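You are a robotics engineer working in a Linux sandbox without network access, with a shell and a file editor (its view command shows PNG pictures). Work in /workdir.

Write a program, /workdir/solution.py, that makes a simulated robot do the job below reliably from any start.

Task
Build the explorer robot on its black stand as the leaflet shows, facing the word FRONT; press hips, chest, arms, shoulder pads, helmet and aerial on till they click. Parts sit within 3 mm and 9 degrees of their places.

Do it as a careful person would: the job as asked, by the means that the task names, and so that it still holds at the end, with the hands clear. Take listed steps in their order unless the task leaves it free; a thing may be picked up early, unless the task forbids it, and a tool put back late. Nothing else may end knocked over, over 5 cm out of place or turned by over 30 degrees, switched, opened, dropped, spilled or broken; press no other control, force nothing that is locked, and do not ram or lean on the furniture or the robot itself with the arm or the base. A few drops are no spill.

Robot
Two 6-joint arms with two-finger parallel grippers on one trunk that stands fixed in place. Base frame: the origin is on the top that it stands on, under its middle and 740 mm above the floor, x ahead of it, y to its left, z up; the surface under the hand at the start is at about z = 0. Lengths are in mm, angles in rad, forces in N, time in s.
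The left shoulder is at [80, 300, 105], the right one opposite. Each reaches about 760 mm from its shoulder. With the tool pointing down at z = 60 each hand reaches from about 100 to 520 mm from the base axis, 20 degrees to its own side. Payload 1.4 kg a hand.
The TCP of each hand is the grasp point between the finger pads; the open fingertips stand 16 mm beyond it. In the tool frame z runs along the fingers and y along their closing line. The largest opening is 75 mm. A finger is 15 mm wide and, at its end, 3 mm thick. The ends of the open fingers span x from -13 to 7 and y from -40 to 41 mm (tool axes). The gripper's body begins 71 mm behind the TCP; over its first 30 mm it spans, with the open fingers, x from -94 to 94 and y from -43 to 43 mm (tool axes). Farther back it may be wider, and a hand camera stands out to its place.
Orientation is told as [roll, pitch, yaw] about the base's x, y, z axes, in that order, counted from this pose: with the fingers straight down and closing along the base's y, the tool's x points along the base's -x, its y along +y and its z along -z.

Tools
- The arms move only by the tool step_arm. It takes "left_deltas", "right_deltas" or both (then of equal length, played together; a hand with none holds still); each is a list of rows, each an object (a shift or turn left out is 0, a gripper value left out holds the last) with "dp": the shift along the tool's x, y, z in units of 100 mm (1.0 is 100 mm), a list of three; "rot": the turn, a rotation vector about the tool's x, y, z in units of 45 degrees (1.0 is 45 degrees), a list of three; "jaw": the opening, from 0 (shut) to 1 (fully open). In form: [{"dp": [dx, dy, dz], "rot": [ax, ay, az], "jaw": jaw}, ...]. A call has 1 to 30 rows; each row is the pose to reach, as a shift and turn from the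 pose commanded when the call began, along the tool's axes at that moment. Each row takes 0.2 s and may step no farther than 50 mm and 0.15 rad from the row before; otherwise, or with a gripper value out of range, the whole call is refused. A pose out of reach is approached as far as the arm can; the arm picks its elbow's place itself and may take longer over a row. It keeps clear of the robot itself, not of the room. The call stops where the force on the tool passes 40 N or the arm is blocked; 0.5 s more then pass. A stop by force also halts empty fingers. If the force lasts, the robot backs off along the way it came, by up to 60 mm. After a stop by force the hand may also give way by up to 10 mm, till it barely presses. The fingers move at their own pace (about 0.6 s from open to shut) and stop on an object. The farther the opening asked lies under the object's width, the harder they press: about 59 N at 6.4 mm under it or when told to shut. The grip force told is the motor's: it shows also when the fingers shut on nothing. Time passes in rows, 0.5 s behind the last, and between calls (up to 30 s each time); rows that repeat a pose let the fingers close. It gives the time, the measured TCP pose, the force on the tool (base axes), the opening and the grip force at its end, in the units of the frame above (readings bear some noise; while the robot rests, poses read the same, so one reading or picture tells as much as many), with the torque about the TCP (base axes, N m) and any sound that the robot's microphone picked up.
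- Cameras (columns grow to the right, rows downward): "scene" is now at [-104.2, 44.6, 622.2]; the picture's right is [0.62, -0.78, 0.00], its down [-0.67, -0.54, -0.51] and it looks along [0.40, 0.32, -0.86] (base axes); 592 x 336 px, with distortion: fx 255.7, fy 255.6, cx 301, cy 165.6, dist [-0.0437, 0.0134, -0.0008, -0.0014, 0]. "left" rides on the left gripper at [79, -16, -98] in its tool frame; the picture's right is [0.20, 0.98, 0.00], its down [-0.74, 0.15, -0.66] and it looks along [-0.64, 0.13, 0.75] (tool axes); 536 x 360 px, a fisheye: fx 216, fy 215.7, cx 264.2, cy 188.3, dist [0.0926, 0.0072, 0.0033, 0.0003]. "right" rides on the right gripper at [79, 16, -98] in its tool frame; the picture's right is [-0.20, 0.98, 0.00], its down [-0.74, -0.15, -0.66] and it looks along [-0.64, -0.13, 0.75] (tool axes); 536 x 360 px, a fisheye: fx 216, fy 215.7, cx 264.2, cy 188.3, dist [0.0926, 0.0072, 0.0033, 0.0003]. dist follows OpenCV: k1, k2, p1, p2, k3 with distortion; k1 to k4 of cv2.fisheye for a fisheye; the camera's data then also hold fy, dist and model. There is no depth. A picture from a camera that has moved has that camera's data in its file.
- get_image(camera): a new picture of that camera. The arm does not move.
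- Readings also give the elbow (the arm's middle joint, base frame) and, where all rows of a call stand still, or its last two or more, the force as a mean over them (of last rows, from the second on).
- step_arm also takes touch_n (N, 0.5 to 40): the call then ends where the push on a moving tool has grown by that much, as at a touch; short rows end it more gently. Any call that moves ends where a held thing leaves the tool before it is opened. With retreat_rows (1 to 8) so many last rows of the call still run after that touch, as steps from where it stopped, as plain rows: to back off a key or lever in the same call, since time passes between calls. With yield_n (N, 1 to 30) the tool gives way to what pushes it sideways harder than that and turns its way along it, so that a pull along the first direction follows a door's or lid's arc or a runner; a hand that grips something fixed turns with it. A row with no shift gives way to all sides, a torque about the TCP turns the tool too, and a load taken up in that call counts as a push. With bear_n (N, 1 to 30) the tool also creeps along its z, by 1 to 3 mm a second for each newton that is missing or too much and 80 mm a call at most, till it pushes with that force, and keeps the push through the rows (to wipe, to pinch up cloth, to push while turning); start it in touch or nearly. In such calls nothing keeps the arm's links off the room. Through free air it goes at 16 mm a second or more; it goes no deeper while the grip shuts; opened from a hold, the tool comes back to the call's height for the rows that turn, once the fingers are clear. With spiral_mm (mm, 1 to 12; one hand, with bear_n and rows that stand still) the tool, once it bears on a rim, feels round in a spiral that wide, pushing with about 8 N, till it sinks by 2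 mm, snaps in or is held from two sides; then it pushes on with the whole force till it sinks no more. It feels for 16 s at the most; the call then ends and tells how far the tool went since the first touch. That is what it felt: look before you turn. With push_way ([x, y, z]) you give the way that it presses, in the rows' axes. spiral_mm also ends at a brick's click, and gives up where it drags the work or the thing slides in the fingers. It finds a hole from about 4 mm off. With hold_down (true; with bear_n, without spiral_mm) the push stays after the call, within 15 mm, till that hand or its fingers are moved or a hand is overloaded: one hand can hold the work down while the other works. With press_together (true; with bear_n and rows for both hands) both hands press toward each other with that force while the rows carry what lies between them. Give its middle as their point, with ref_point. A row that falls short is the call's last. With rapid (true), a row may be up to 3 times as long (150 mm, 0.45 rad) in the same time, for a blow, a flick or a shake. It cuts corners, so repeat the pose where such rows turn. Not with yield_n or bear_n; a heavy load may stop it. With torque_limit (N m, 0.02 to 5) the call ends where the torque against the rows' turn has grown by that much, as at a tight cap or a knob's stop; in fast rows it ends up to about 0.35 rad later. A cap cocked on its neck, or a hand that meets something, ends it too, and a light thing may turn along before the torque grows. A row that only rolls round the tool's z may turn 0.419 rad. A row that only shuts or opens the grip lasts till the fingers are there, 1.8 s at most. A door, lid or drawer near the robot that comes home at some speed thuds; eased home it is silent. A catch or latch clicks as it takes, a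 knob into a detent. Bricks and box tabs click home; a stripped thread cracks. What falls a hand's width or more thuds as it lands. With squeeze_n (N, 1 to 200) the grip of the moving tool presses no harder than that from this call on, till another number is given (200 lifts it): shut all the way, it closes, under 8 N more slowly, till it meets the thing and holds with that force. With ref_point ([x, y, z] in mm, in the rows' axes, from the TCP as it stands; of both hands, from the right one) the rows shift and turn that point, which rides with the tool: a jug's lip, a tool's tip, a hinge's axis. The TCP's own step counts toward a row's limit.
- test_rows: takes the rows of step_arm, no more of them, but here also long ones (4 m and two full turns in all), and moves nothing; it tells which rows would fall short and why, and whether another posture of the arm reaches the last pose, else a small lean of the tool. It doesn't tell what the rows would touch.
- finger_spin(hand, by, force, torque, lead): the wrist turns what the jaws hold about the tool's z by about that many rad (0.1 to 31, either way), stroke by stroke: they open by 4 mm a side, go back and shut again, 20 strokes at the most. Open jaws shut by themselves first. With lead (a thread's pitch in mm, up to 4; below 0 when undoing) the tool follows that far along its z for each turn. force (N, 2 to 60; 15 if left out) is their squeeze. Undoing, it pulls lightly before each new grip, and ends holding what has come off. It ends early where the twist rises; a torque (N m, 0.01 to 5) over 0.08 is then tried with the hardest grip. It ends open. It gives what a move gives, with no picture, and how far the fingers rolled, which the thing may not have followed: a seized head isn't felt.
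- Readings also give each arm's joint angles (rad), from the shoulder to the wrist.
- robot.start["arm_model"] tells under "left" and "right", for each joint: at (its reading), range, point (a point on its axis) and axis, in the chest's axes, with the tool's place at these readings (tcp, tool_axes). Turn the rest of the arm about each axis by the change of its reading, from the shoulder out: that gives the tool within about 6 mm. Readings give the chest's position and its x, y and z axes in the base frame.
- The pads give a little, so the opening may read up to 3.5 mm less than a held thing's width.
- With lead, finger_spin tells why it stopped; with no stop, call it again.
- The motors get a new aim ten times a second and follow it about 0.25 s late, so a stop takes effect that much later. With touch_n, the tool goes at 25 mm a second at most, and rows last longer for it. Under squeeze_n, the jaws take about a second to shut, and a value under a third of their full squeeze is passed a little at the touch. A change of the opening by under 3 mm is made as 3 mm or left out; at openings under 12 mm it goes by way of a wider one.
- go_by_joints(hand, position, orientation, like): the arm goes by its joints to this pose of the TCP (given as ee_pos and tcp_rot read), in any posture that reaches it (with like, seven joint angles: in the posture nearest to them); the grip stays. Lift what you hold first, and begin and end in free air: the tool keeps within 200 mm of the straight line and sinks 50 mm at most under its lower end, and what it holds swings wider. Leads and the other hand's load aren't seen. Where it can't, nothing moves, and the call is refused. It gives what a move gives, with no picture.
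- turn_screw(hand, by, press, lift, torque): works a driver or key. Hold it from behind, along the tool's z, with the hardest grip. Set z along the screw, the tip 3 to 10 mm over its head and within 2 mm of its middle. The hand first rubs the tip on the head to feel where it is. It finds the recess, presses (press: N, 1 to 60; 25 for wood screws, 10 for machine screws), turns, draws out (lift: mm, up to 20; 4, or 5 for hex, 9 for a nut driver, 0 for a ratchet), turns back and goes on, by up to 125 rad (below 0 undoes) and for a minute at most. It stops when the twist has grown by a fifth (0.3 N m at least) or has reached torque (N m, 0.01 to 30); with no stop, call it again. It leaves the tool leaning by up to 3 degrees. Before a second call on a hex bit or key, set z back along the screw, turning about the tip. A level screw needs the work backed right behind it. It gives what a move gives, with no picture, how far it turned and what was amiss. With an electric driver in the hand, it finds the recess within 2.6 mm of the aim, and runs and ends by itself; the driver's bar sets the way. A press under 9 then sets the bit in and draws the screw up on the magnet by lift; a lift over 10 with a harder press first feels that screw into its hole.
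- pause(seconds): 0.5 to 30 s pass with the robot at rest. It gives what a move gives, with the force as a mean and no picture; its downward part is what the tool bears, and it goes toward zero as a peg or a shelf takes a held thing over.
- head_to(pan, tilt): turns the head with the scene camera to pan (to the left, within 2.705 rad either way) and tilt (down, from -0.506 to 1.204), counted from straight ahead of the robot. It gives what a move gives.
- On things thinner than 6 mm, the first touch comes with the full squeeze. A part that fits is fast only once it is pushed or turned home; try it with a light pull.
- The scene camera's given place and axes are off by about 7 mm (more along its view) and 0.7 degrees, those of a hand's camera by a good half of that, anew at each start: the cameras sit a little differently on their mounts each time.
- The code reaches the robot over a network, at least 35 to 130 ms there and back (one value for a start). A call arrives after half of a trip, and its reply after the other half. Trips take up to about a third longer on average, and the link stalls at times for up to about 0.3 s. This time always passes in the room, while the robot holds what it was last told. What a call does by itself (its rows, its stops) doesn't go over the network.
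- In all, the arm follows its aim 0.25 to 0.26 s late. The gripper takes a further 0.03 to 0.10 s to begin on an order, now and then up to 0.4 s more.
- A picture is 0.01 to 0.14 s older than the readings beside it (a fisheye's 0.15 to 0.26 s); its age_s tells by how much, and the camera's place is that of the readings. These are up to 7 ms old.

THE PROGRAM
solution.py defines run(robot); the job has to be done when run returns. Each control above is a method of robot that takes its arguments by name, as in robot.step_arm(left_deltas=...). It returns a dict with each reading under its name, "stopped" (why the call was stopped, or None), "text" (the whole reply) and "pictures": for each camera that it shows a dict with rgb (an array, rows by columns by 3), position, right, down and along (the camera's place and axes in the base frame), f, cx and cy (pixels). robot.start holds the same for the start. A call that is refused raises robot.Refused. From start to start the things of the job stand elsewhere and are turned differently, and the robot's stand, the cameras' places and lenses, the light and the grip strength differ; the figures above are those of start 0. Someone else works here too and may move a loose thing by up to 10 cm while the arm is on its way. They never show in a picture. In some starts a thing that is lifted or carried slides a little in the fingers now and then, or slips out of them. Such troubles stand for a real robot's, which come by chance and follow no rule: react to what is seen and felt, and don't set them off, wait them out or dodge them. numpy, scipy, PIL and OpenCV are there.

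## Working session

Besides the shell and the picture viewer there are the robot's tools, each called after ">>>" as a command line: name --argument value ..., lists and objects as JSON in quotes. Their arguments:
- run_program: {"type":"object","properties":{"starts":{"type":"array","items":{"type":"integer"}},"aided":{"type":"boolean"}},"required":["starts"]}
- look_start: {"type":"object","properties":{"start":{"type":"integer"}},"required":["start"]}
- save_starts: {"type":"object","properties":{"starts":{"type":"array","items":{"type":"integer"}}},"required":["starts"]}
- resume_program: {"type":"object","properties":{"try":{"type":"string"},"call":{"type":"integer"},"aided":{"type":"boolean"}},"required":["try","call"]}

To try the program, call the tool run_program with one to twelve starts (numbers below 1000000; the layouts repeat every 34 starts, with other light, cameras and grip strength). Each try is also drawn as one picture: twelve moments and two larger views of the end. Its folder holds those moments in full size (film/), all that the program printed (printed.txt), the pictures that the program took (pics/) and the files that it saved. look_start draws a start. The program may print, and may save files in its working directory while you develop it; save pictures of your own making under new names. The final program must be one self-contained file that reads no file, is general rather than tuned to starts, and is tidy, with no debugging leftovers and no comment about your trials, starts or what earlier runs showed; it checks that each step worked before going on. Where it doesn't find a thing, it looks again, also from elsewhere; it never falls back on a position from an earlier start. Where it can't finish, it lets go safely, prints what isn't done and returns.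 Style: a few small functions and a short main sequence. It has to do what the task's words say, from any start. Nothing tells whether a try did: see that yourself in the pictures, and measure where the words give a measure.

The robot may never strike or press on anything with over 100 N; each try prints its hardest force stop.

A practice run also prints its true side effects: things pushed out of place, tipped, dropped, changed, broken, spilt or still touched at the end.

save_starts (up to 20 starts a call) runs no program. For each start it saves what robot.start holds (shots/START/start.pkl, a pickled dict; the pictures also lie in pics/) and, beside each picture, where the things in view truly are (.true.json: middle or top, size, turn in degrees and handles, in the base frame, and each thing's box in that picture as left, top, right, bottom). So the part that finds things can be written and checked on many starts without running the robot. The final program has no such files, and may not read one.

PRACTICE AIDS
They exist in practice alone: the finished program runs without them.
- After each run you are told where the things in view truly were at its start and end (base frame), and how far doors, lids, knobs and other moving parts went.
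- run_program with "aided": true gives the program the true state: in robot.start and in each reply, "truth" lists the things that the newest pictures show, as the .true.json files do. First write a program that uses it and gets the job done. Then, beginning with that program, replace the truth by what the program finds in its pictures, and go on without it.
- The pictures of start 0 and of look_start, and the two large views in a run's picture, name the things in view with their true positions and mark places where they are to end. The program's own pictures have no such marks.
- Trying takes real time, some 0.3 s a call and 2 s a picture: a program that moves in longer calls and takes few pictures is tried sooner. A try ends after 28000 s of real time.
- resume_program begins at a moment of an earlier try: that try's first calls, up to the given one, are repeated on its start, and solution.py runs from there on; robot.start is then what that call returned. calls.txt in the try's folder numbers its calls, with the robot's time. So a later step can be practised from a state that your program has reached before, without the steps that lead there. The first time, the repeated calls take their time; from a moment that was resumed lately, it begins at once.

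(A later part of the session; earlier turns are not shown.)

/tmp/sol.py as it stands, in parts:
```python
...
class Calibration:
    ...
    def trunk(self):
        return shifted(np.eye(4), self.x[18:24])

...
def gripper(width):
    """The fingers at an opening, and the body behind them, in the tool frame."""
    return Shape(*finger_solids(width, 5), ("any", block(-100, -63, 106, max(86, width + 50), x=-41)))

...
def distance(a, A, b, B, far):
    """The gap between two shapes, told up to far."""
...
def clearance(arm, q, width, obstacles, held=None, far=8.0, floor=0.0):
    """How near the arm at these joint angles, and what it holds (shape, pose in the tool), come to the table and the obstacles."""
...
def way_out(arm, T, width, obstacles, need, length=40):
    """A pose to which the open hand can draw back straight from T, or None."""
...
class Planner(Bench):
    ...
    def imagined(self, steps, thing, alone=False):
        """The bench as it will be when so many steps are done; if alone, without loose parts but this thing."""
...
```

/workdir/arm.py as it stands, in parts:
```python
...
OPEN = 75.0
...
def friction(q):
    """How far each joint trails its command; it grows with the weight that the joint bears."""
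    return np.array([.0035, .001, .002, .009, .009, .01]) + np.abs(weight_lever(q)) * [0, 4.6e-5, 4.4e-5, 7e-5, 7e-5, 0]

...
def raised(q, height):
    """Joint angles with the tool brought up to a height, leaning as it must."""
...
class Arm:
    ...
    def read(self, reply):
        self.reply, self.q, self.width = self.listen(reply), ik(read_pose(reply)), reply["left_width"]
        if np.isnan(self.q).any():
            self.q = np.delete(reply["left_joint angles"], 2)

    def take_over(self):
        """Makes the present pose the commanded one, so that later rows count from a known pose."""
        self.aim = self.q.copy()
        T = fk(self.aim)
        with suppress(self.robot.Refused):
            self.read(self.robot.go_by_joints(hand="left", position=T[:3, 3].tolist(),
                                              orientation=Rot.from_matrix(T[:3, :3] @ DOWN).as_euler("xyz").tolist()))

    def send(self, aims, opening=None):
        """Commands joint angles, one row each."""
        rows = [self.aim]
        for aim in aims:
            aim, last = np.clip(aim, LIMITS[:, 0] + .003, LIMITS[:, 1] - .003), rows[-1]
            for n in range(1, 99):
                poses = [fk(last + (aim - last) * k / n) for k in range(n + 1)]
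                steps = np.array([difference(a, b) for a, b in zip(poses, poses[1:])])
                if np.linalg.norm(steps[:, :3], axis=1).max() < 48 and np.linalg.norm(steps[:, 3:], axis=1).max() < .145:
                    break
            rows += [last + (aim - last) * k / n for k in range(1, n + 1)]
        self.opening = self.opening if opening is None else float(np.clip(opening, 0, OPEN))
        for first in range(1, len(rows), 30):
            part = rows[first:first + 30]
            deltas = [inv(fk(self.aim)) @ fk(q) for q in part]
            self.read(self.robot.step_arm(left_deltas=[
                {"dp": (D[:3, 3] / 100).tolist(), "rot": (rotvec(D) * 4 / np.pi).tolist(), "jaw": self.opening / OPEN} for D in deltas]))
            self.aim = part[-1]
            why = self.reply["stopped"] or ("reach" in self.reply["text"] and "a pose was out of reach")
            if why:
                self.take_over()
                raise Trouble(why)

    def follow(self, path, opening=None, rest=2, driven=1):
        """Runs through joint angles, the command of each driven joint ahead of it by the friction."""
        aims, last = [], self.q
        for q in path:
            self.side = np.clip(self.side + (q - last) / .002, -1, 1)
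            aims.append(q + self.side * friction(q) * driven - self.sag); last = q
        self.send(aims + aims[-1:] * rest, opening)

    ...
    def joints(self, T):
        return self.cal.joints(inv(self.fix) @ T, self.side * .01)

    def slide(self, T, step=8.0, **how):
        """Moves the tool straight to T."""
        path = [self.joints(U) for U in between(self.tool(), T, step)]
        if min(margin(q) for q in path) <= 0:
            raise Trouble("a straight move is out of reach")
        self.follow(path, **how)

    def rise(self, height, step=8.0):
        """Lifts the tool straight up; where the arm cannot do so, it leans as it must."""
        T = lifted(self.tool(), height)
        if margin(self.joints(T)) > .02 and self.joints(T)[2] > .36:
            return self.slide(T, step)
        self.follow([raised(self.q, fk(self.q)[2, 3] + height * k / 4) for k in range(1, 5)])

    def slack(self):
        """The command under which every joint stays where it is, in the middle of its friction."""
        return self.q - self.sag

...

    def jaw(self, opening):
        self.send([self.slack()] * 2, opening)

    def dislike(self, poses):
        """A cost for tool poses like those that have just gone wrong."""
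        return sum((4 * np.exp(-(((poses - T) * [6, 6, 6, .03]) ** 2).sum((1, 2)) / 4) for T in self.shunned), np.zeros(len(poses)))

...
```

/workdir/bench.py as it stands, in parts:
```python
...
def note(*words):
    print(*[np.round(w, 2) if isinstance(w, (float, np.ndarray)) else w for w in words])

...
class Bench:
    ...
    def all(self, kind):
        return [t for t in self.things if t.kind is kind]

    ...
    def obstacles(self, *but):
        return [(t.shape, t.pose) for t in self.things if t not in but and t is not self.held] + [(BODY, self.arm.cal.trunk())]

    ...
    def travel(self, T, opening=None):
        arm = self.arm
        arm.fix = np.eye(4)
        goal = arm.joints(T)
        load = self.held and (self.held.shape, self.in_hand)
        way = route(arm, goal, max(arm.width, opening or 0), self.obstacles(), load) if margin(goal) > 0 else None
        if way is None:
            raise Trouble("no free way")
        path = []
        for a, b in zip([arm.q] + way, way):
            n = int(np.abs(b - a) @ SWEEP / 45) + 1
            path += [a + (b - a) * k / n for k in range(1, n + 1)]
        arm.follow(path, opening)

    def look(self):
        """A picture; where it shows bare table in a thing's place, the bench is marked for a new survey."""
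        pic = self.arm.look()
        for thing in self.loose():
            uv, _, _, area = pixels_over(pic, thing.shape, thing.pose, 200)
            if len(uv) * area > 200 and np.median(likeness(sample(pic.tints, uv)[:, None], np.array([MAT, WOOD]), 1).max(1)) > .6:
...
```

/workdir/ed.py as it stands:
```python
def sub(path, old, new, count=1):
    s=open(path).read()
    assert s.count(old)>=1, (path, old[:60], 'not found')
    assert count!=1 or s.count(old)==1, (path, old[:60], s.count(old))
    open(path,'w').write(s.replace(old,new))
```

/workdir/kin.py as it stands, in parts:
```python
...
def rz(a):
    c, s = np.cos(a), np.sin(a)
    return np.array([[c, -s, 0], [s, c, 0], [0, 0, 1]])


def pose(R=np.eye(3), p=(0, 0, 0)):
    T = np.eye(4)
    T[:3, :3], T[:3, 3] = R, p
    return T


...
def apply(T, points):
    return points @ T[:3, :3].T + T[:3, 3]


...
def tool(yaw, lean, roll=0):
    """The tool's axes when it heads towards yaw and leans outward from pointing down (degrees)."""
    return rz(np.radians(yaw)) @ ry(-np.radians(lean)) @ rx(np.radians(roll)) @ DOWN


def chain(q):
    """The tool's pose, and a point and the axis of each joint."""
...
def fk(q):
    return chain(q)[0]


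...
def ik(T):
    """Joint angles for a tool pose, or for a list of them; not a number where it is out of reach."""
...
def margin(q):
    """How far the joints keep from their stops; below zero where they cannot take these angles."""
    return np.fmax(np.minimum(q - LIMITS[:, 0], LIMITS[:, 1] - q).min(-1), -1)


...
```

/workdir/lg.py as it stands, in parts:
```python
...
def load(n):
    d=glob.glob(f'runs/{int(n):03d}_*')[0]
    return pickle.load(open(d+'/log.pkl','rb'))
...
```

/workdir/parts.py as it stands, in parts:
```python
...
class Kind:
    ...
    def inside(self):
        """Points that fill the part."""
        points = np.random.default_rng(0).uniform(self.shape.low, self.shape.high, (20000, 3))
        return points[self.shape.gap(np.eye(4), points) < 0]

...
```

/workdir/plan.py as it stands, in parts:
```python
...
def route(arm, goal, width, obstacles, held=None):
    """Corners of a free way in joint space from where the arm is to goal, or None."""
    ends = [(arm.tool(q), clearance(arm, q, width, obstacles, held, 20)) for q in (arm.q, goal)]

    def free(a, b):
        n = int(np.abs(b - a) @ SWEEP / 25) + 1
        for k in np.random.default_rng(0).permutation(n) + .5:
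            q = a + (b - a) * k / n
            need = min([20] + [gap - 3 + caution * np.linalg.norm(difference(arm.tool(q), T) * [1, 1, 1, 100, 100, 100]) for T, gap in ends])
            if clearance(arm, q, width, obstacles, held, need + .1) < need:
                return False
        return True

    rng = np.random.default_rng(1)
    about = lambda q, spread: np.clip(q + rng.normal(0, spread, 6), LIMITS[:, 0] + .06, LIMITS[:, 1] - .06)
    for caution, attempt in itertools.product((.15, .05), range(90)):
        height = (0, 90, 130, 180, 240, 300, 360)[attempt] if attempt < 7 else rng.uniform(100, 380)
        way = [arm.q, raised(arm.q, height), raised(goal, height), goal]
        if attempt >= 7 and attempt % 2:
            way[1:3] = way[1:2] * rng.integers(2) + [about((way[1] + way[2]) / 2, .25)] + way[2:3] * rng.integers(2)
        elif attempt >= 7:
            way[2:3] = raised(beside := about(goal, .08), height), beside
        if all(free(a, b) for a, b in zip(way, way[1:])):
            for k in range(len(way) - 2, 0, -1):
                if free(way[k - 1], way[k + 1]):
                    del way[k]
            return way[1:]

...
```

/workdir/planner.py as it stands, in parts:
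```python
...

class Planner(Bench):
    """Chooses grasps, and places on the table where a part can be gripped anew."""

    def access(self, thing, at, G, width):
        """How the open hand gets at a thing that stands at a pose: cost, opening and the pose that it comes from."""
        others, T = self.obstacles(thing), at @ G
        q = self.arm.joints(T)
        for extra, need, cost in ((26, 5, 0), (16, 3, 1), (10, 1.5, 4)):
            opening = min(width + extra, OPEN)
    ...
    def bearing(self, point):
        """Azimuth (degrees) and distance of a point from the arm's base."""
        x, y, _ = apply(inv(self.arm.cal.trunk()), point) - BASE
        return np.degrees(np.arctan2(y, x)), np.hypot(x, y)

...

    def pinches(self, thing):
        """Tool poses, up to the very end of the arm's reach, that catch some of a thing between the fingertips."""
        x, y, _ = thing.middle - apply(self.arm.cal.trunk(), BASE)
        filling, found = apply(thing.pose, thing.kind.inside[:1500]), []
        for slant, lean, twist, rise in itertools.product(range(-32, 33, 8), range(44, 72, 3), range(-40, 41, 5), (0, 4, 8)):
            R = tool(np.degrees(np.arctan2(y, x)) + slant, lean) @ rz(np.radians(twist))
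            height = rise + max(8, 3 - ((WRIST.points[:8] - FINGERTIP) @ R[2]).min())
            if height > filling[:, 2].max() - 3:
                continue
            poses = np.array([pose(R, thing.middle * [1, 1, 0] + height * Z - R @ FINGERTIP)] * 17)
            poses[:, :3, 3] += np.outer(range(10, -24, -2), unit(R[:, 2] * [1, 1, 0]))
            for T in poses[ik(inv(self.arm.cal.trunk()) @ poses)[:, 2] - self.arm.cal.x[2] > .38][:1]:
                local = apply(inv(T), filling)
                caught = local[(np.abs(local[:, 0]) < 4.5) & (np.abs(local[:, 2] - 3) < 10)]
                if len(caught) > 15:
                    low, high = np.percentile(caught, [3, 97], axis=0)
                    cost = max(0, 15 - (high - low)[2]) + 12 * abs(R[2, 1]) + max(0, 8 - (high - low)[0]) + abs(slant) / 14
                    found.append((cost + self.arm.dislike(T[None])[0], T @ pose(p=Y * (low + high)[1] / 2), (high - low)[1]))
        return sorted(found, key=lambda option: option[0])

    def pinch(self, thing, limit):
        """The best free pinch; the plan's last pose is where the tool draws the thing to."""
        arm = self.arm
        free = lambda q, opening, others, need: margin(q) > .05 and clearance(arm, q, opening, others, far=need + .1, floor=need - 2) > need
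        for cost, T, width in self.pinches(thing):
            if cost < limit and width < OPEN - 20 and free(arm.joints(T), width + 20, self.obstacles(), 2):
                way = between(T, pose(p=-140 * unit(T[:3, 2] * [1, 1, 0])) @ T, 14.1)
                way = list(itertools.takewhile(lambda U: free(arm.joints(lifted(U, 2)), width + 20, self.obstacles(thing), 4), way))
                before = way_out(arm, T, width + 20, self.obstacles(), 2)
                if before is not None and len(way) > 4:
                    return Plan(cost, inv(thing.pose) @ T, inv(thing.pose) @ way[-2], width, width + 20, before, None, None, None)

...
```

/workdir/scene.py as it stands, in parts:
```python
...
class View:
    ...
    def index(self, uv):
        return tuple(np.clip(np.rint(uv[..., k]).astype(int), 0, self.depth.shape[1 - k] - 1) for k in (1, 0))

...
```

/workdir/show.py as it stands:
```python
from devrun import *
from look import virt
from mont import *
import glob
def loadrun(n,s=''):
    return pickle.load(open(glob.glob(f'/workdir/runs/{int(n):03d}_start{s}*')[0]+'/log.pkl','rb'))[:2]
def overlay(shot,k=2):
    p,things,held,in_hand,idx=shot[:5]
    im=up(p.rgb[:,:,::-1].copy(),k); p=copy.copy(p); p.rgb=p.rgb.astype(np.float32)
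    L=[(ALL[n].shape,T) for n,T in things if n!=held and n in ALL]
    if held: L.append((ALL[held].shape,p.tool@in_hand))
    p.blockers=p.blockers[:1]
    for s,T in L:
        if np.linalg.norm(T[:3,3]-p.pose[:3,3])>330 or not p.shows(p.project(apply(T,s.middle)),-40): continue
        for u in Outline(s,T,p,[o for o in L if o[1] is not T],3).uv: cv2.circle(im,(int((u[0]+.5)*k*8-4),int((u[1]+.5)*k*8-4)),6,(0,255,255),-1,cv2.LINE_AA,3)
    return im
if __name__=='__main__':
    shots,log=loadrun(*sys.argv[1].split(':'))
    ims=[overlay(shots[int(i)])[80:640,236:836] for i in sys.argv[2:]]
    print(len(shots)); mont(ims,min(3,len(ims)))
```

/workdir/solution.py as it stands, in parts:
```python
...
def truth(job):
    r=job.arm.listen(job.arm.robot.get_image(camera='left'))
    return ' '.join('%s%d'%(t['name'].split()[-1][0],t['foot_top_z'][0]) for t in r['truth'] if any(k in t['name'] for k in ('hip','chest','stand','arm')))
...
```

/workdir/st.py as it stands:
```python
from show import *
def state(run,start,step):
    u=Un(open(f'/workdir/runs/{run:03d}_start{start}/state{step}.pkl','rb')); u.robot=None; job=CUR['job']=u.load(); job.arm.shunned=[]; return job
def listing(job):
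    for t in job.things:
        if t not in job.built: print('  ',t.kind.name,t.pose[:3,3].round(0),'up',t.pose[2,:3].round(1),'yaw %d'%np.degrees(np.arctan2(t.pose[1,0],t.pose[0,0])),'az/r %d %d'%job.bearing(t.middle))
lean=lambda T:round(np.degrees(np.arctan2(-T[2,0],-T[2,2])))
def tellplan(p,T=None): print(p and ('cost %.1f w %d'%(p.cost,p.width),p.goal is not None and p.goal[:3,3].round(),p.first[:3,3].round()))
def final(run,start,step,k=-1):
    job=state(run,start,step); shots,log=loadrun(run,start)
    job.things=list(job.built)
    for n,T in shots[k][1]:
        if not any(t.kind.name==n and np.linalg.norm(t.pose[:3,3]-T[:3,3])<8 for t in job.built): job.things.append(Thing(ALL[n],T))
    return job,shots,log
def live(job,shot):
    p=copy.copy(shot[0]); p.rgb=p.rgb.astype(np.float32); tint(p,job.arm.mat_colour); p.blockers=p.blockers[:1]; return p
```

```bash
cd /workdir; grep -H "pinch" runs/0[234]*/printed.txt | sed 's/runs.0//; s/_start/:/; s/.printed.txt//; s/  */ /g; s/pinch //; s/\[ /[/' | cut -c1-110; python3 - <<'EOF'
import json,glob,numpy as np
for s in range(20):
    T={}
    for f in glob.glob(f'/workdir/shots/{s}/pics/*.true.json')+glob.glob(f'/workdir/shots/{s}/*.true.json')+glob.glob(f'/workdir/runs/007_start{s}/truth.json'):
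        d=json.load(open(f)); d=d if isinstance(d,list) else d.get('things',[])
        for t in d:
            if 'helmet' in t['name'] or 'aerial' in t['name']: T[t['name'].split()[-1]]=t
    out=[]
    for n,t in sorted(T.items()):
        c=np.array(t.get('centre') or t.get('middle'))[:2]-[60,300]; az=np.degrees(np.arctan2(c[1],c[0])); out.append('%s r%d az%d psi%d'%(n[0],np.hypot(*c),az,(t['yaw']-az+90)%180-90))
    print(s,*out,end=' | ')
EOF
```

```text
20:3: aerial 6.86 tilt -0.0 tip z 8.0 [0.64 2.23 -0.31] 14.51 15.1
21:0: aerial 16.56 tilt -0.43 tip z 13.07 7.1 0.0 by 126.0
21:0: helmet 5.3 tilt -0.44 tip z 21.3 26.31 32.8 by 126.0
21:2: helmet 0.16 tilt -0.0 tip z 20.0 28.38 36.2 by 56.0
21:2: aerial 4.13 tilt -0.0 tip z 14.0 4.62 3.0 by 56.0
21:3: helmet 2.5 tilt 0.0 tip z 23.0 27.23 35.4 by 56.0
21:3: helmet 0.5 tilt 0.0 tip z 17.0 28.35 36.5 by 126.0
21:4: helmet 3.18 tilt -0.13 tip z 22.72 26.11 29.8 by 126.0
21:4: aerial 4.1 tilt -0.0 tip z 8.0 13.12 2.9 by 126.0
21:4: chest 1.73 tilt -0.06 tip z 16.53 50.84 60.0 by 98.0
33:0: aerial 16.53 tilt -0.43 tip z 13.02 6.9 0.0 by 126.0
33:0: helmet 5.3 tilt -0.44 tip z 21.1 26.22 32.8 by 126.0
33:1: helmet 4.35 tilt -0.36 tip z 16.73 29.39 32.7 by 126.0
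33:1: aerial 0.0 tilt 0.0 tip z 14.0 37.85 3.0 by 126.0
33:3: helmet 2.5 tilt -0.0 tip z 23.0 27.4 0.0 by 56.0
33:3: helmet 0.5 tilt 0.0 tip z 20.0 26.43 33.5 by 126.0
33:5: helmet 0.0 tilt -0.0 tip z 8.0 29.23 31.0 by 126.0
33:5: aerial 3.94 tilt -0.07 tip z 10.95 10.57 0.0 by 126.0
33:5: aerial 0.55 tilt -0.0 tip z 8.0 13.39 14.6 by 126.0
40:0: helmet 14.87 tilt 0.55 tip z 25.48 21.49 0.0 by 70.0 miss [-0.1 1.73 2.79]
40:0: aerial 21.15 tilt -0.49 tip z 18.15 22.89 0.0 by 126.0 miss [-2.81 4.12 -10.1 ]
40:0: aerial 9.06 tilt 0.53 tip z 14.27 3.8 4.6 by 84.0 miss [0.54 1.94 1.82]
40:0: helmet 6.33 tilt -0.52 tip z 24.01 21.59 0.0 by 126.0 miss [3.51 6.26 7.72]
40:0: helmet 4.16 tilt -0.29 tip z 20.82 27.44 36.8 by 126.0 miss [-0.04 1.97 -3.76]
40:10: helmet 5.49 tilt -0.36 tip z 20.59 27.6 34.6 by 98.0 miss [1.4 0.95 4.73]
40:10: aerial 15.0 tilt -0.55 tip z 17.93 6.7 2.6 by 126.0 miss [2.62 -8.08 5.73]
40:10: aerial 0.8 tilt 0.07 tip z 12.03 30.39 17.7 by 126.0 miss [-1.14 2.16 1.21]
40:11: aerial 11.96 tilt -0.57 tip z 15.35 8.04 2.9 by 126.0 miss [-0.19 5.92 3.55]
40:12: helmet 0.0 tilt -0.0 tip z 12.67 30.79 0.0 by 98.0 miss [5.82 5.87 19.85]
40:12: helmet 9.83 tilt -0.6 tip z 26.82 25.88 0.0 by 126.0 miss [2.38 -1.01 2.1 ]
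40:12: helmet 14.04 tilt -0.6 tip z 26.8 23.65 0.0 by 126.0 miss [0.53 -0.54 7.41]
40:12: helmet 22.12 tilt -0.6 tip z 26.21 17.99 0.0 by 126.0 miss [9.63 1.85 47.75]
40:5: helmet 1.94 tilt -0.0 tip z 21.09 29.42 35.9 by 112.0 miss [3.28 -5.17 1.76]
40:5: aerial 4.83 tilt 0.0 tip z 12.67 4.85 0.0 by 126.0 miss [5.81 -0.38 -4.38]
40:5: aerial 6.15 tilt 0.07 tip z 12.99 3.86 2.7 by 84.0 miss [2.1 5.1 7.12]
40:9: helmet 11.36 tilt -0.58 tip z 22.17 25.3 33.3 by 126.0 miss [2.84 -0.03 7.94]
40:9: aerial 11.97 tilt -0.28 tip z 15.06 31.41 0.0 by 112.0 miss [2.33 2.15 2.96]
0 a r711 az2 psi37 h r736 az16 psi8 | 1 a r683 az11 psi65 h r718 az20 psi13 | 2 a r705 az10 psi4 h r591 az21 psi60 | 3 a r647 az3 psi15 h r659 az14 psi30 | 4 a r706 az8 psi23 h r668 az22 psi27 | 5 a r684 az20 psi-1 h r667 az13 psi75 | 6 a r717 az6 psi19 h r640 az17 psi64 | 7 a r624 az18 psi58 h r639 az14 psi24 | 8 | 9 | 10 | 11 | 12 | 13 | 14 | 15 | 16 | 17 | 18 | 19 | 
```

```bash
cd /workdir; sed -n 1,20p kin.py; sed -n 79,83p kin.py; cat > t69.py <<'EOF'
from st import *
for h in (8,12,16,20,24,28,34):
    out=[]
    for tw in (0,15,-15,30,-30,45,-45,90):
        best=(0,0)
        for lean_ in range(44,86):
            R=tool(0,lean_)@rz(np.radians(tw))
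            P=np.vstack([WRIST.points,gripper(30).points[32:]])
            if ((P-FINGERTIP)@R[2]).min()+h<3: continue
            T=np.array([pose(R,np.array([60+r,300,h])-R@FINGERTIP) for r in range(640,800,2)]); q=ik(T); ok=(q[:,2]>.38)&(margin(q)>.05)
            if ok.any(): best=max(best,(640+2*np.nonzero(ok)[0].max(),lean_))
        out.append('%d:%d/%d'%(tw,*best))
    print(h,*out)
for q3 in (.5,.38,.3,.2,.1): print(q3,np.linalg.norm(fk(np.array([0,1.2,q3,0,1.57,0]))[:3,3]-[80,300,105]).round(), np.linalg.norm(chain(np.array([0,1.2,q3,0,1.57,0]))[0][3][:3,3]-[80,300,105]) if 0 else '')
print([ (s,round(float(state(40,s,6).arm.cal.x[2]),3)) for s in (0,5,9,10,11,12)])
EOF
python3 t69.py
```

```text
import copy
import itertools
from collections import namedtuple
from contextlib import suppress
from functools import cached_property, lru_cache

import cv2
import numpy as np
from scipy.spatial import ConvexHull
from scipy.spatial.transform import Rotation as Rot

# ---------------------------------------------------------------- poses and the left arm's kinematics

X, Y, Z = np.eye(3)
DOWN = np.diag([-1.0, 1.0, -1.0])
BASE, HAND = np.array([60.0, 300, 105]), np.array([-44, 0, -166.25])
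SWEEP = np.array([500, 500, 400, 250, 200, 120])  # about how far the hand moves for a radian of each joint
LIMITS = np.array([[-2.583, 3.019], [-1.536, 2.059], [0.035, 3.054], [-1.536, 1.536], [0.035, 3.107], [-2.059, 2.059]])


def tool(yaw, lean, roll=0):
    """The tool's axes when it heads towards yaw and leans outward from pointing down (degrees)."""
    return rz(np.radians(yaw)) @ ry(-np.radians(lean)) @ rx(np.radians(roll)) @ DOWN


8 0:694/51 15:696/51 -15:0/0 30:698/51 -30:0/0 45:714/54 -45:0/0 90:762/64
12 0:698/52 15:698/52 -15:706/54 30:706/53 -30:0/0 45:718/55 -45:0/0 90:766/66
16 0:704/54 15:706/54 -15:710/55 30:708/54 -30:726/59 45:724/57 -45:710/53 90:770/69
20 0:708/55 15:708/55 -15:716/57 30:716/56 -30:732/61 45:726/58 -45:756/68 90:774/72
24 0:714/57 15:712/56 -15:718/58 30:718/57 -30:738/63 45:732/60 -45:758/69 90:778/74
28 0:718/58 15:718/58 -15:726/60 30:724/59 -30:740/64 45:736/61 -45:762/71 90:780/77
34 0:724/60 15:724/60 -15:732/62 30:730/61 -30:746/66 45:744/64 -45:768/74 90:784/81
0.5 731.0 
0.38 739.0 
0.3 743.0 
0.2 747.0 
0.1 749.0 
[(0, 0.013), (5, -0.013), (9, 0.0), (10, 0.004), (11, 0.007), (12, 0.002)]
```

```bash
cd /workdir; tar czf /tmp/bk_047.tgz *.py; python3 - <<'EOF'
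from ed import sub
# ---- arm
sub('arm.py','''    def send(self, aims, opening=None):''','''    def send(self, aims, opening=None, **how):''')
sub('arm.py','''"jaw": self.opening / OPEN} for D in deltas]))''','''"jaw": self.opening / OPEN} for D in deltas], **how))''')
sub('arm.py','''    def rise(self, height, step=8.0):''','''    def creep(self, T):
        """Moves the tool straight to T, and then drives on each joint that its friction has kept short of there."""
        self.slide(T, 6)
        for _ in range(3):
            if np.linalg.norm((self.tool() - T) @ [*FINGERTIP, 1]) < 2:
                return
            short = np.clip(self.joints(T) - self.q, -.03, .03)
            way = np.sign(short) * (np.abs(short) > .001)
            self.send([self.aim + short + way * np.maximum(0, .6 * friction(self.q) - way * (self.aim - self.slack()))] * 3)

    def strays(self):
        """Whether the arm, in free air, stands farther from its command than friction explains."""
        return self.q[2] > .55 and (np.abs(self.slack() - self.aim) - friction(self.q)).max() > .03

    def rise(self, height, step=8.0):''')
sub('arm.py','''    def jaw(self, opening):
        self.send([self.slack()] * 2, opening)
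''','''    def jaw(self, opening, squeeze=200):
        self.send([self.slack()] * (2 if squeeze > 50 else 10), opening, squeeze_n=squeeze)
''')
# ---- travel
sub('bench.py','''        arm.follow(path, opening)

''','''        arm.follow(path, opening)
        if arm.strays():
            note("  STRAYS", arm.q - arm.aim)
            arm.take_over()
            arm.follow([goal])

''')
sub('plan.py','''            need = min([20] + [gap''','''            need = min([room] + [gap''')
sub('plan.py','''    for caution, attempt in itertools.product((.15, .05), range(90)):''','''    for (room, caution), attempt in itertools.product(((20, .15), (11, .05)), range(100)):''')
sub('plan.py','''        if attempt >= 7 and attempt % 2:
            way[1:3] = way[1:2] * rng.integers(2) + [about((way[1] + way[2]) / 2, .25)] + way[2:3] * rng.integers(2)
        elif attempt >= 7:
            way[2:3] = raised(beside := about(goal, .08), height), beside
''','''        if attempt >= 7 and attempt % 3 == 0:
            way[1:3] = way[1:2] * rng.integers(2) + [about((way[1] + way[2]) / 2, .25)] + way[2:3] * rng.integers(2)
        elif attempt >= 7 and attempt % 3 == 1:
            way[2:3] = raised(beside := about(goal, .08), height), beside
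        elif attempt >= 7:
            way[1:2] = (beside := about(arm.q, .08)), raised(beside, height)
''')
# ---- pinches
s=open('planner.py').read(); a=s.index('    def pinches('); b=s.index('    def pinch(self')
s=s[:a]+'''    def pinches(self, thing):
        """Tool poses, up to the very end of the arm's reach, that catch some of a thing between the fingertips; the surest first."""
        arm, filling, found = self.arm, apply(thing.pose, thing.kind.inside[:3000]), []
        for slant, twist in itertools.product(range(-32, 33, 8), range(-50, 41, 10)):
            heading = self.bearing(thing.middle)[0] + slant
            ahead, left, _ = rz(np.radians(heading)).T
            turns = np.array([tool(heading, lean) @ rz(np.radians(twist)) for lean in range(74, 39, -2)])
            lowest = (turns[:, 2] @ (WRIST.points - FINGERTIP).T).min(1)
            for height, spare in itertools.product(range(8, min(int(filling[:, 2].max()), 40), 3), (3, 10)):
                R = turns[np.argmax(lowest + height > spare)]
                poses = np.array([pose(R, thing.middle * [1, 1, 0] + height * Z - R @ FINGERTIP)] * 18)
                poses[:, :3, 3] += np.outer(range(12, -24, -2), ahead)
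                for T in poses[ik(inv(arm.cal.trunk()) @ poses)[:, 2] - arm.cal.x[2] > .38][:1]:
                    for aside in (-15, -10, -5, 0, 5, 10, 15) if thing.kind is AERIAL else (0,):
                        U = pose(p=aside * left) @ T
                        cost, middle, width = pinch_quality(apply(inv(U), filling))
                        cost += width / 4 * abs(R[2, 1]) + abs(slant) / 20 + (10 - spare) / 5 + max(0, abs(middle) - 3)
                        found += [(cost + arm.dislike(U[None])[0], U @ pose(p=middle * Y), width)] * int(cost < 30)
        return sorted(found, key=lambda option: option[0])

'''+s[b:]
s=s.replace('''class Planner(Bench):''','''def pinch_quality(filling):
    """For the points that fill a part, in the tool's frame: how unsure a pinch is, and the middle and width of what it catches.

    It is sure where the fingers touch the part well behind their tips, and right opposite each other."""
    caught = filling[(np.abs(filling[:, 0] - 1) < 5) & (np.abs(filling[:, 2] + 2) < 16)]
    if len(caught) < 25:
        return np.inf, 0, 0
    low, high = caught.min(0), caught.max(0)
    one, other = caught[caught[:, 1] < low[1] + 1.8], caught[caught[:, 1] > high[1] - 1.8]
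    shallow = sum(max(0, side[:, 2].min() - 4) for side in (one, other))
    skew = np.linalg.norm((one.mean(0) - other.mean(0))[::2]) / (high[1] - low[1] + 5)
    return shallow + 8 * skew + max(0, 9 - (high - low)[0]), (low + high)[1] / 2, (high - low)[1]

class Planner(Bench):''')
open('planner.py','w').write(s)
EOF
cat > t68.py <<'EOF'
from st import *
for start in (0,5,9,10,11,12):
    job=state(40,start,6)
    for kind in (HELMET,AERIAL):
        t=job.all(kind)[0]; t0=time.time(); P=job.pinches(t); t1=time.time(); p=job.pinch(t,25)
        az,r=job.bearing(t.middle); psi=(np.degrees(np.arctan2(t.pose[1,0],t.pose[0,0]))-az+90)%180-90
        if not p: print(start,kind.name,'r%d psi%d'%(r,psi),'none',len(P)); continue
        T=t.pose@p.first; print(start,kind.name,'r%d psi%d'%(r,psi),'best %.1f used %.1f w %.0f'%(P[0][0],p.cost,p.width),'tip',apply(p.first,FINGERTIP).round(),'y',p.first[:3,1].round(1),'lean %d'%np.degrees(np.arccos(-T[2,2])),'q3 %.2f'%job.arm.joints(T)[2],'%.1fs %.1fs'%(t1-t0,time.time()-t1))
EOF
python3 t68.py
```

```text
0 helmet r724 psi6 best 5.7 used 19.4 w 24 tip [10. -3. 20.] y [-0.4 -0.7  0.5] lean 55 q3 0.39 0.3s 0.6s
0 aerial r700 psi37 none 2995
5 helmet r689 psi74 none 1477
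5 aerial r708 psi-10 none 2674
9 helmet r744 psi47 none 220
9 aerial r707 psi67 none 2125
10 helmet r647 psi51 best 0.1 used 5.1 w 30 tip [-4. 10. 26.] y [-0.9 -0.3 -0.1] lean 56 q3 0.93 0.7s 1.3s
10 aerial r734 psi37 none 763
11 helmet r618 psi78 best 0.5 used 1.5 w 36 tip [-6.  9. 17.] y [-0.8 -0.6 -0. ] lean 51 q3 1.14 0.7s 0.9s
11 aerial r741 psi15 none 608
12 helmet r697 psi43 best 3.0 used 3.0 w 35 tip [-6.  9. 23.] y [-0.7 -0.6  0.1] lean 55 q3 0.41 0.3s 0.4s
12 aerial r694 psi71 none 3839
```

```bash
cd /workdir; sed -i 's/p=job.pinch(t,25)/p=job.imagined(6,t,True).pinch(t,25)/' t68.py; python3 t68.py
```

```text
0 helmet r724 psi6 best 5.7 used 7.1 w 27 tip [ 0. -3. 25.] y [ 0.1 -1.  -0.3] lean 59 q3 0.45 0.3s 0.3s
0 aerial r700 psi37 best 4.9 used 11.8 w 5 tip [-18.   3.  16.] y [-0.4 -0.7 -0.6] lean 59 q3 0.34 0.7s 1.4s
5 helmet r689 psi74 best 0.7 used 0.7 w 33 tip [-1.  5. 17.] y [-1.  -0.1 -0. ] lean 52 q3 0.46 0.7s 0.7s
5 aerial r708 psi-10 best 4.7 used 4.7 w 5 tip [12. -0. 17.] y [ 0.1 -1.  -0.1] lean 52 q3 0.42 1.0s 1.0s
9 helmet r744 psi47 best 8.0 used 18.0 w 23 tip [ 7. -7. 21.] y [-0.4 -0.7 -0.6] lean 61 q3 0.40 0.4s 0.4s
9 aerial r707 psi67 best 1.7 used 3.8 w 5 tip [-18.   7.  16.] y [-0.5 -0.5 -0.7] lean 66 q3 0.76 0.8s 0.9s
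10 helmet r647 psi51 best 0.1 used 0.1 w 34 tip [-7.  9. 20.] y [-0.8 -0.6 -0. ] lean 52 q3 0.99 0.5s 0.5s
10 aerial r734 psi37 best 5.2 used 9.2 w 5 tip [17.  3. 21.] y [-0.7 -0.4  0.5] lean 58 q3 0.43 0.5s 0.5s
11 helmet r618 psi78 best 0.5 used 0.5 w 32 tip [-1. 11.  8.] y [-1.  -0.1 -0. ] lean 47 q3 1.11 0.7s 0.8s
11 aerial r741 psi15 best 4.4 used 5.2 w 6 tip [13. -1. 19.] y [ 0.4 -0.7 -0.6] lean 59 q3 0.41 0.4s 0.4s
12 helmet r697 psi43 best 3.0 used 3.0 w 35 tip [-6.  9. 23.] y [-0.7 -0.6  0.1] lean 55 q3 0.41 0.6s 0.6s
12 aerial r694 psi71 best 1.3 used 19.9 w 8 tip [-21.   5.  22.] y [-1.  -0.3 -0.1] lean 55 q3 0.28 1.2s 3.2s
```

```bash
cd /workdir; cat > t70.py <<'EOF'
from st import *
import collections
for start,kind in ((0,AERIAL),(9,HELMET),(10,AERIAL),(12,AERIAL)):
    job=state(40,start,6); t=job.all(kind)[0]; job=job.imagined(6,t,True); arm=job.arm; arm.fix=np.eye(4)
    for cost,T,w in job.pinches(t)[:60:10]:
        g=gripper(round(w+20)); q=arm.joints(T)
        print(start,kind.name,'%.1f w%.0f'%(cost,w),'tipz %.0f'%apply(T,FINGERTIP)[2],'tilt %.1f'%T[2,1],'margin %.2f q3 %.2f'%(margin(q),q[2]),'floor f %.1f w %.1f'%(apply(T,g.points)[:,2].min(),apply(T,WRIST.points)[:,2].min()),'part %.1f'%distance(g,T,t.shape,t.pose,9),'others %.1f'%clearance(arm,q,w+20,job.obstacles(t),floor=20),way_out(arm,T,w+20,job.obstacles(),2) is not None)
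EOF
python3 t70.py
```

```text
0 aerial 4.9 w5 tipz 19 tilt 0.5 margin -1.00 q3 nan floor f 7.6 w 12.1 part 6.3 others 8.0 False
0 aerial 5.9 w17 tipz 8 tilt -0.5 margin 0.63 q3 0.66 floor f -7.1 w 12.5 part 4.8 others -30.3 False
0 aerial 6.3 w6 tipz 15 tilt 0.5 margin -1.00 q3 nan floor f 3.6 w 13.3 part 3.8 others 8.0 False
0 aerial 6.7 w5 tipz 17 tilt 0.4 margin 0.30 q3 0.34 floor f 7.7 w 12.0 part 5.1 others -31.2 False
0 aerial 7.1 w5 tipz 16 tilt 0.5 margin 0.28 q3 0.31 floor f 4.5 w 9.0 part 5.3 others -41.3 False
0 aerial 7.4 w21 tipz 5 tilt -0.7 margin 0.95 q3 1.01 floor f -14.5 w 2.9 part 2.1 others -23.2 False
9 helmet 8.0 w35 tipz 15 tilt -0.7 margin 0.44 q3 0.48 floor f -9.2 w 9.4 part 7.4 others 8.0 True
9 helmet 9.1 w36 tipz 12 tilt -0.7 margin 0.54 q3 0.58 floor f -12.5 w 2.6 part 8.5 others 7.4 False
9 helmet 10.6 w37 tipz 14 tilt -0.7 margin 0.37 q3 0.40 floor f -11.7 w 3.8 part 8.0 others 8.0 False
9 helmet 12.4 w35 tipz 14 tilt -0.7 margin 0.33 q3 0.36 floor f -9.4 w 16.4 part 7.1 others 8.0 True
9 helmet 13.8 w34 tipz 19 tilt -0.7 margin 0.52 q3 0.55 floor f -5.6 w 8.9 part 7.3 others 8.0 True
9 helmet 15.1 w32 tipz 18 tilt -0.6 margin 0.34 q3 0.38 floor f -2.3 w 5.1 part 6.7 others 8.0 True
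10 aerial 5.2 w20 tipz 5 tilt -0.7 margin 0.47 q3 0.51 floor f -13.2 w 7.5 part 4.1 others 6.7 False
10 aerial 9.1 w20 tipz 7 tilt -0.7 margin 0.55 q3 0.58 floor f -12.1 w 5.0 part 3.7 others 7.9 True
10 aerial 10.8 w21 tipz 6 tilt -0.7 margin 0.47 q3 0.51 floor f -12.9 w 4.6 part 6.6 others -11.7 False
10 aerial 12.3 w20 tipz 7 tilt -0.7 margin 0.53 q3 0.56 floor f -11.7 w 9.1 part 5.4 others 8.0 True
10 aerial 13.1 w21 tipz 1 tilt -0.7 margin 0.47 q3 0.50 floor f -17.8 w 3.3 part 6.9 others -0.0 False
10 aerial 14.1 w5 tipz 19 tilt 0.5 margin 0.46 q3 0.49 floor f 7.2 w 1.4 part 5.4 others 8.0 True
12 aerial 1.3 w5 tipz 14 tilt -0.6 margin 0.82 q3 0.86 floor f 2.1 w 10.6 part 4.8 others -31.2 False
12 aerial 2.5 w4 tipz 14 tilt -0.7 margin 0.87 q3 0.91 floor f 0.6 w 12.2 part 5.6 others -29.1 False
12 aerial 3.4 w5 tipz 18 tilt -0.6 margin 0.78 q3 0.81 floor f 5.3 w 9.7 part 6.9 others -21.6 False
12 aerial 4.0 w5 tipz 17 tilt -0.7 margin 0.82 q3 0.85 floor f 2.9 w 7.1 part 7.8 others -15.8 False
12 aerial 4.3 w6 tipz 13 tilt 0.5 margin 0.58 q3 0.61 floor f 1.4 w 11.1 part 3.7 others -41.4 False
12 aerial 4.7 w5 tipz 16 tilt -0.7 margin 0.52 q3 0.55 floor f 2.5 w 6.7 part 8.2 others -4.3 True
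```

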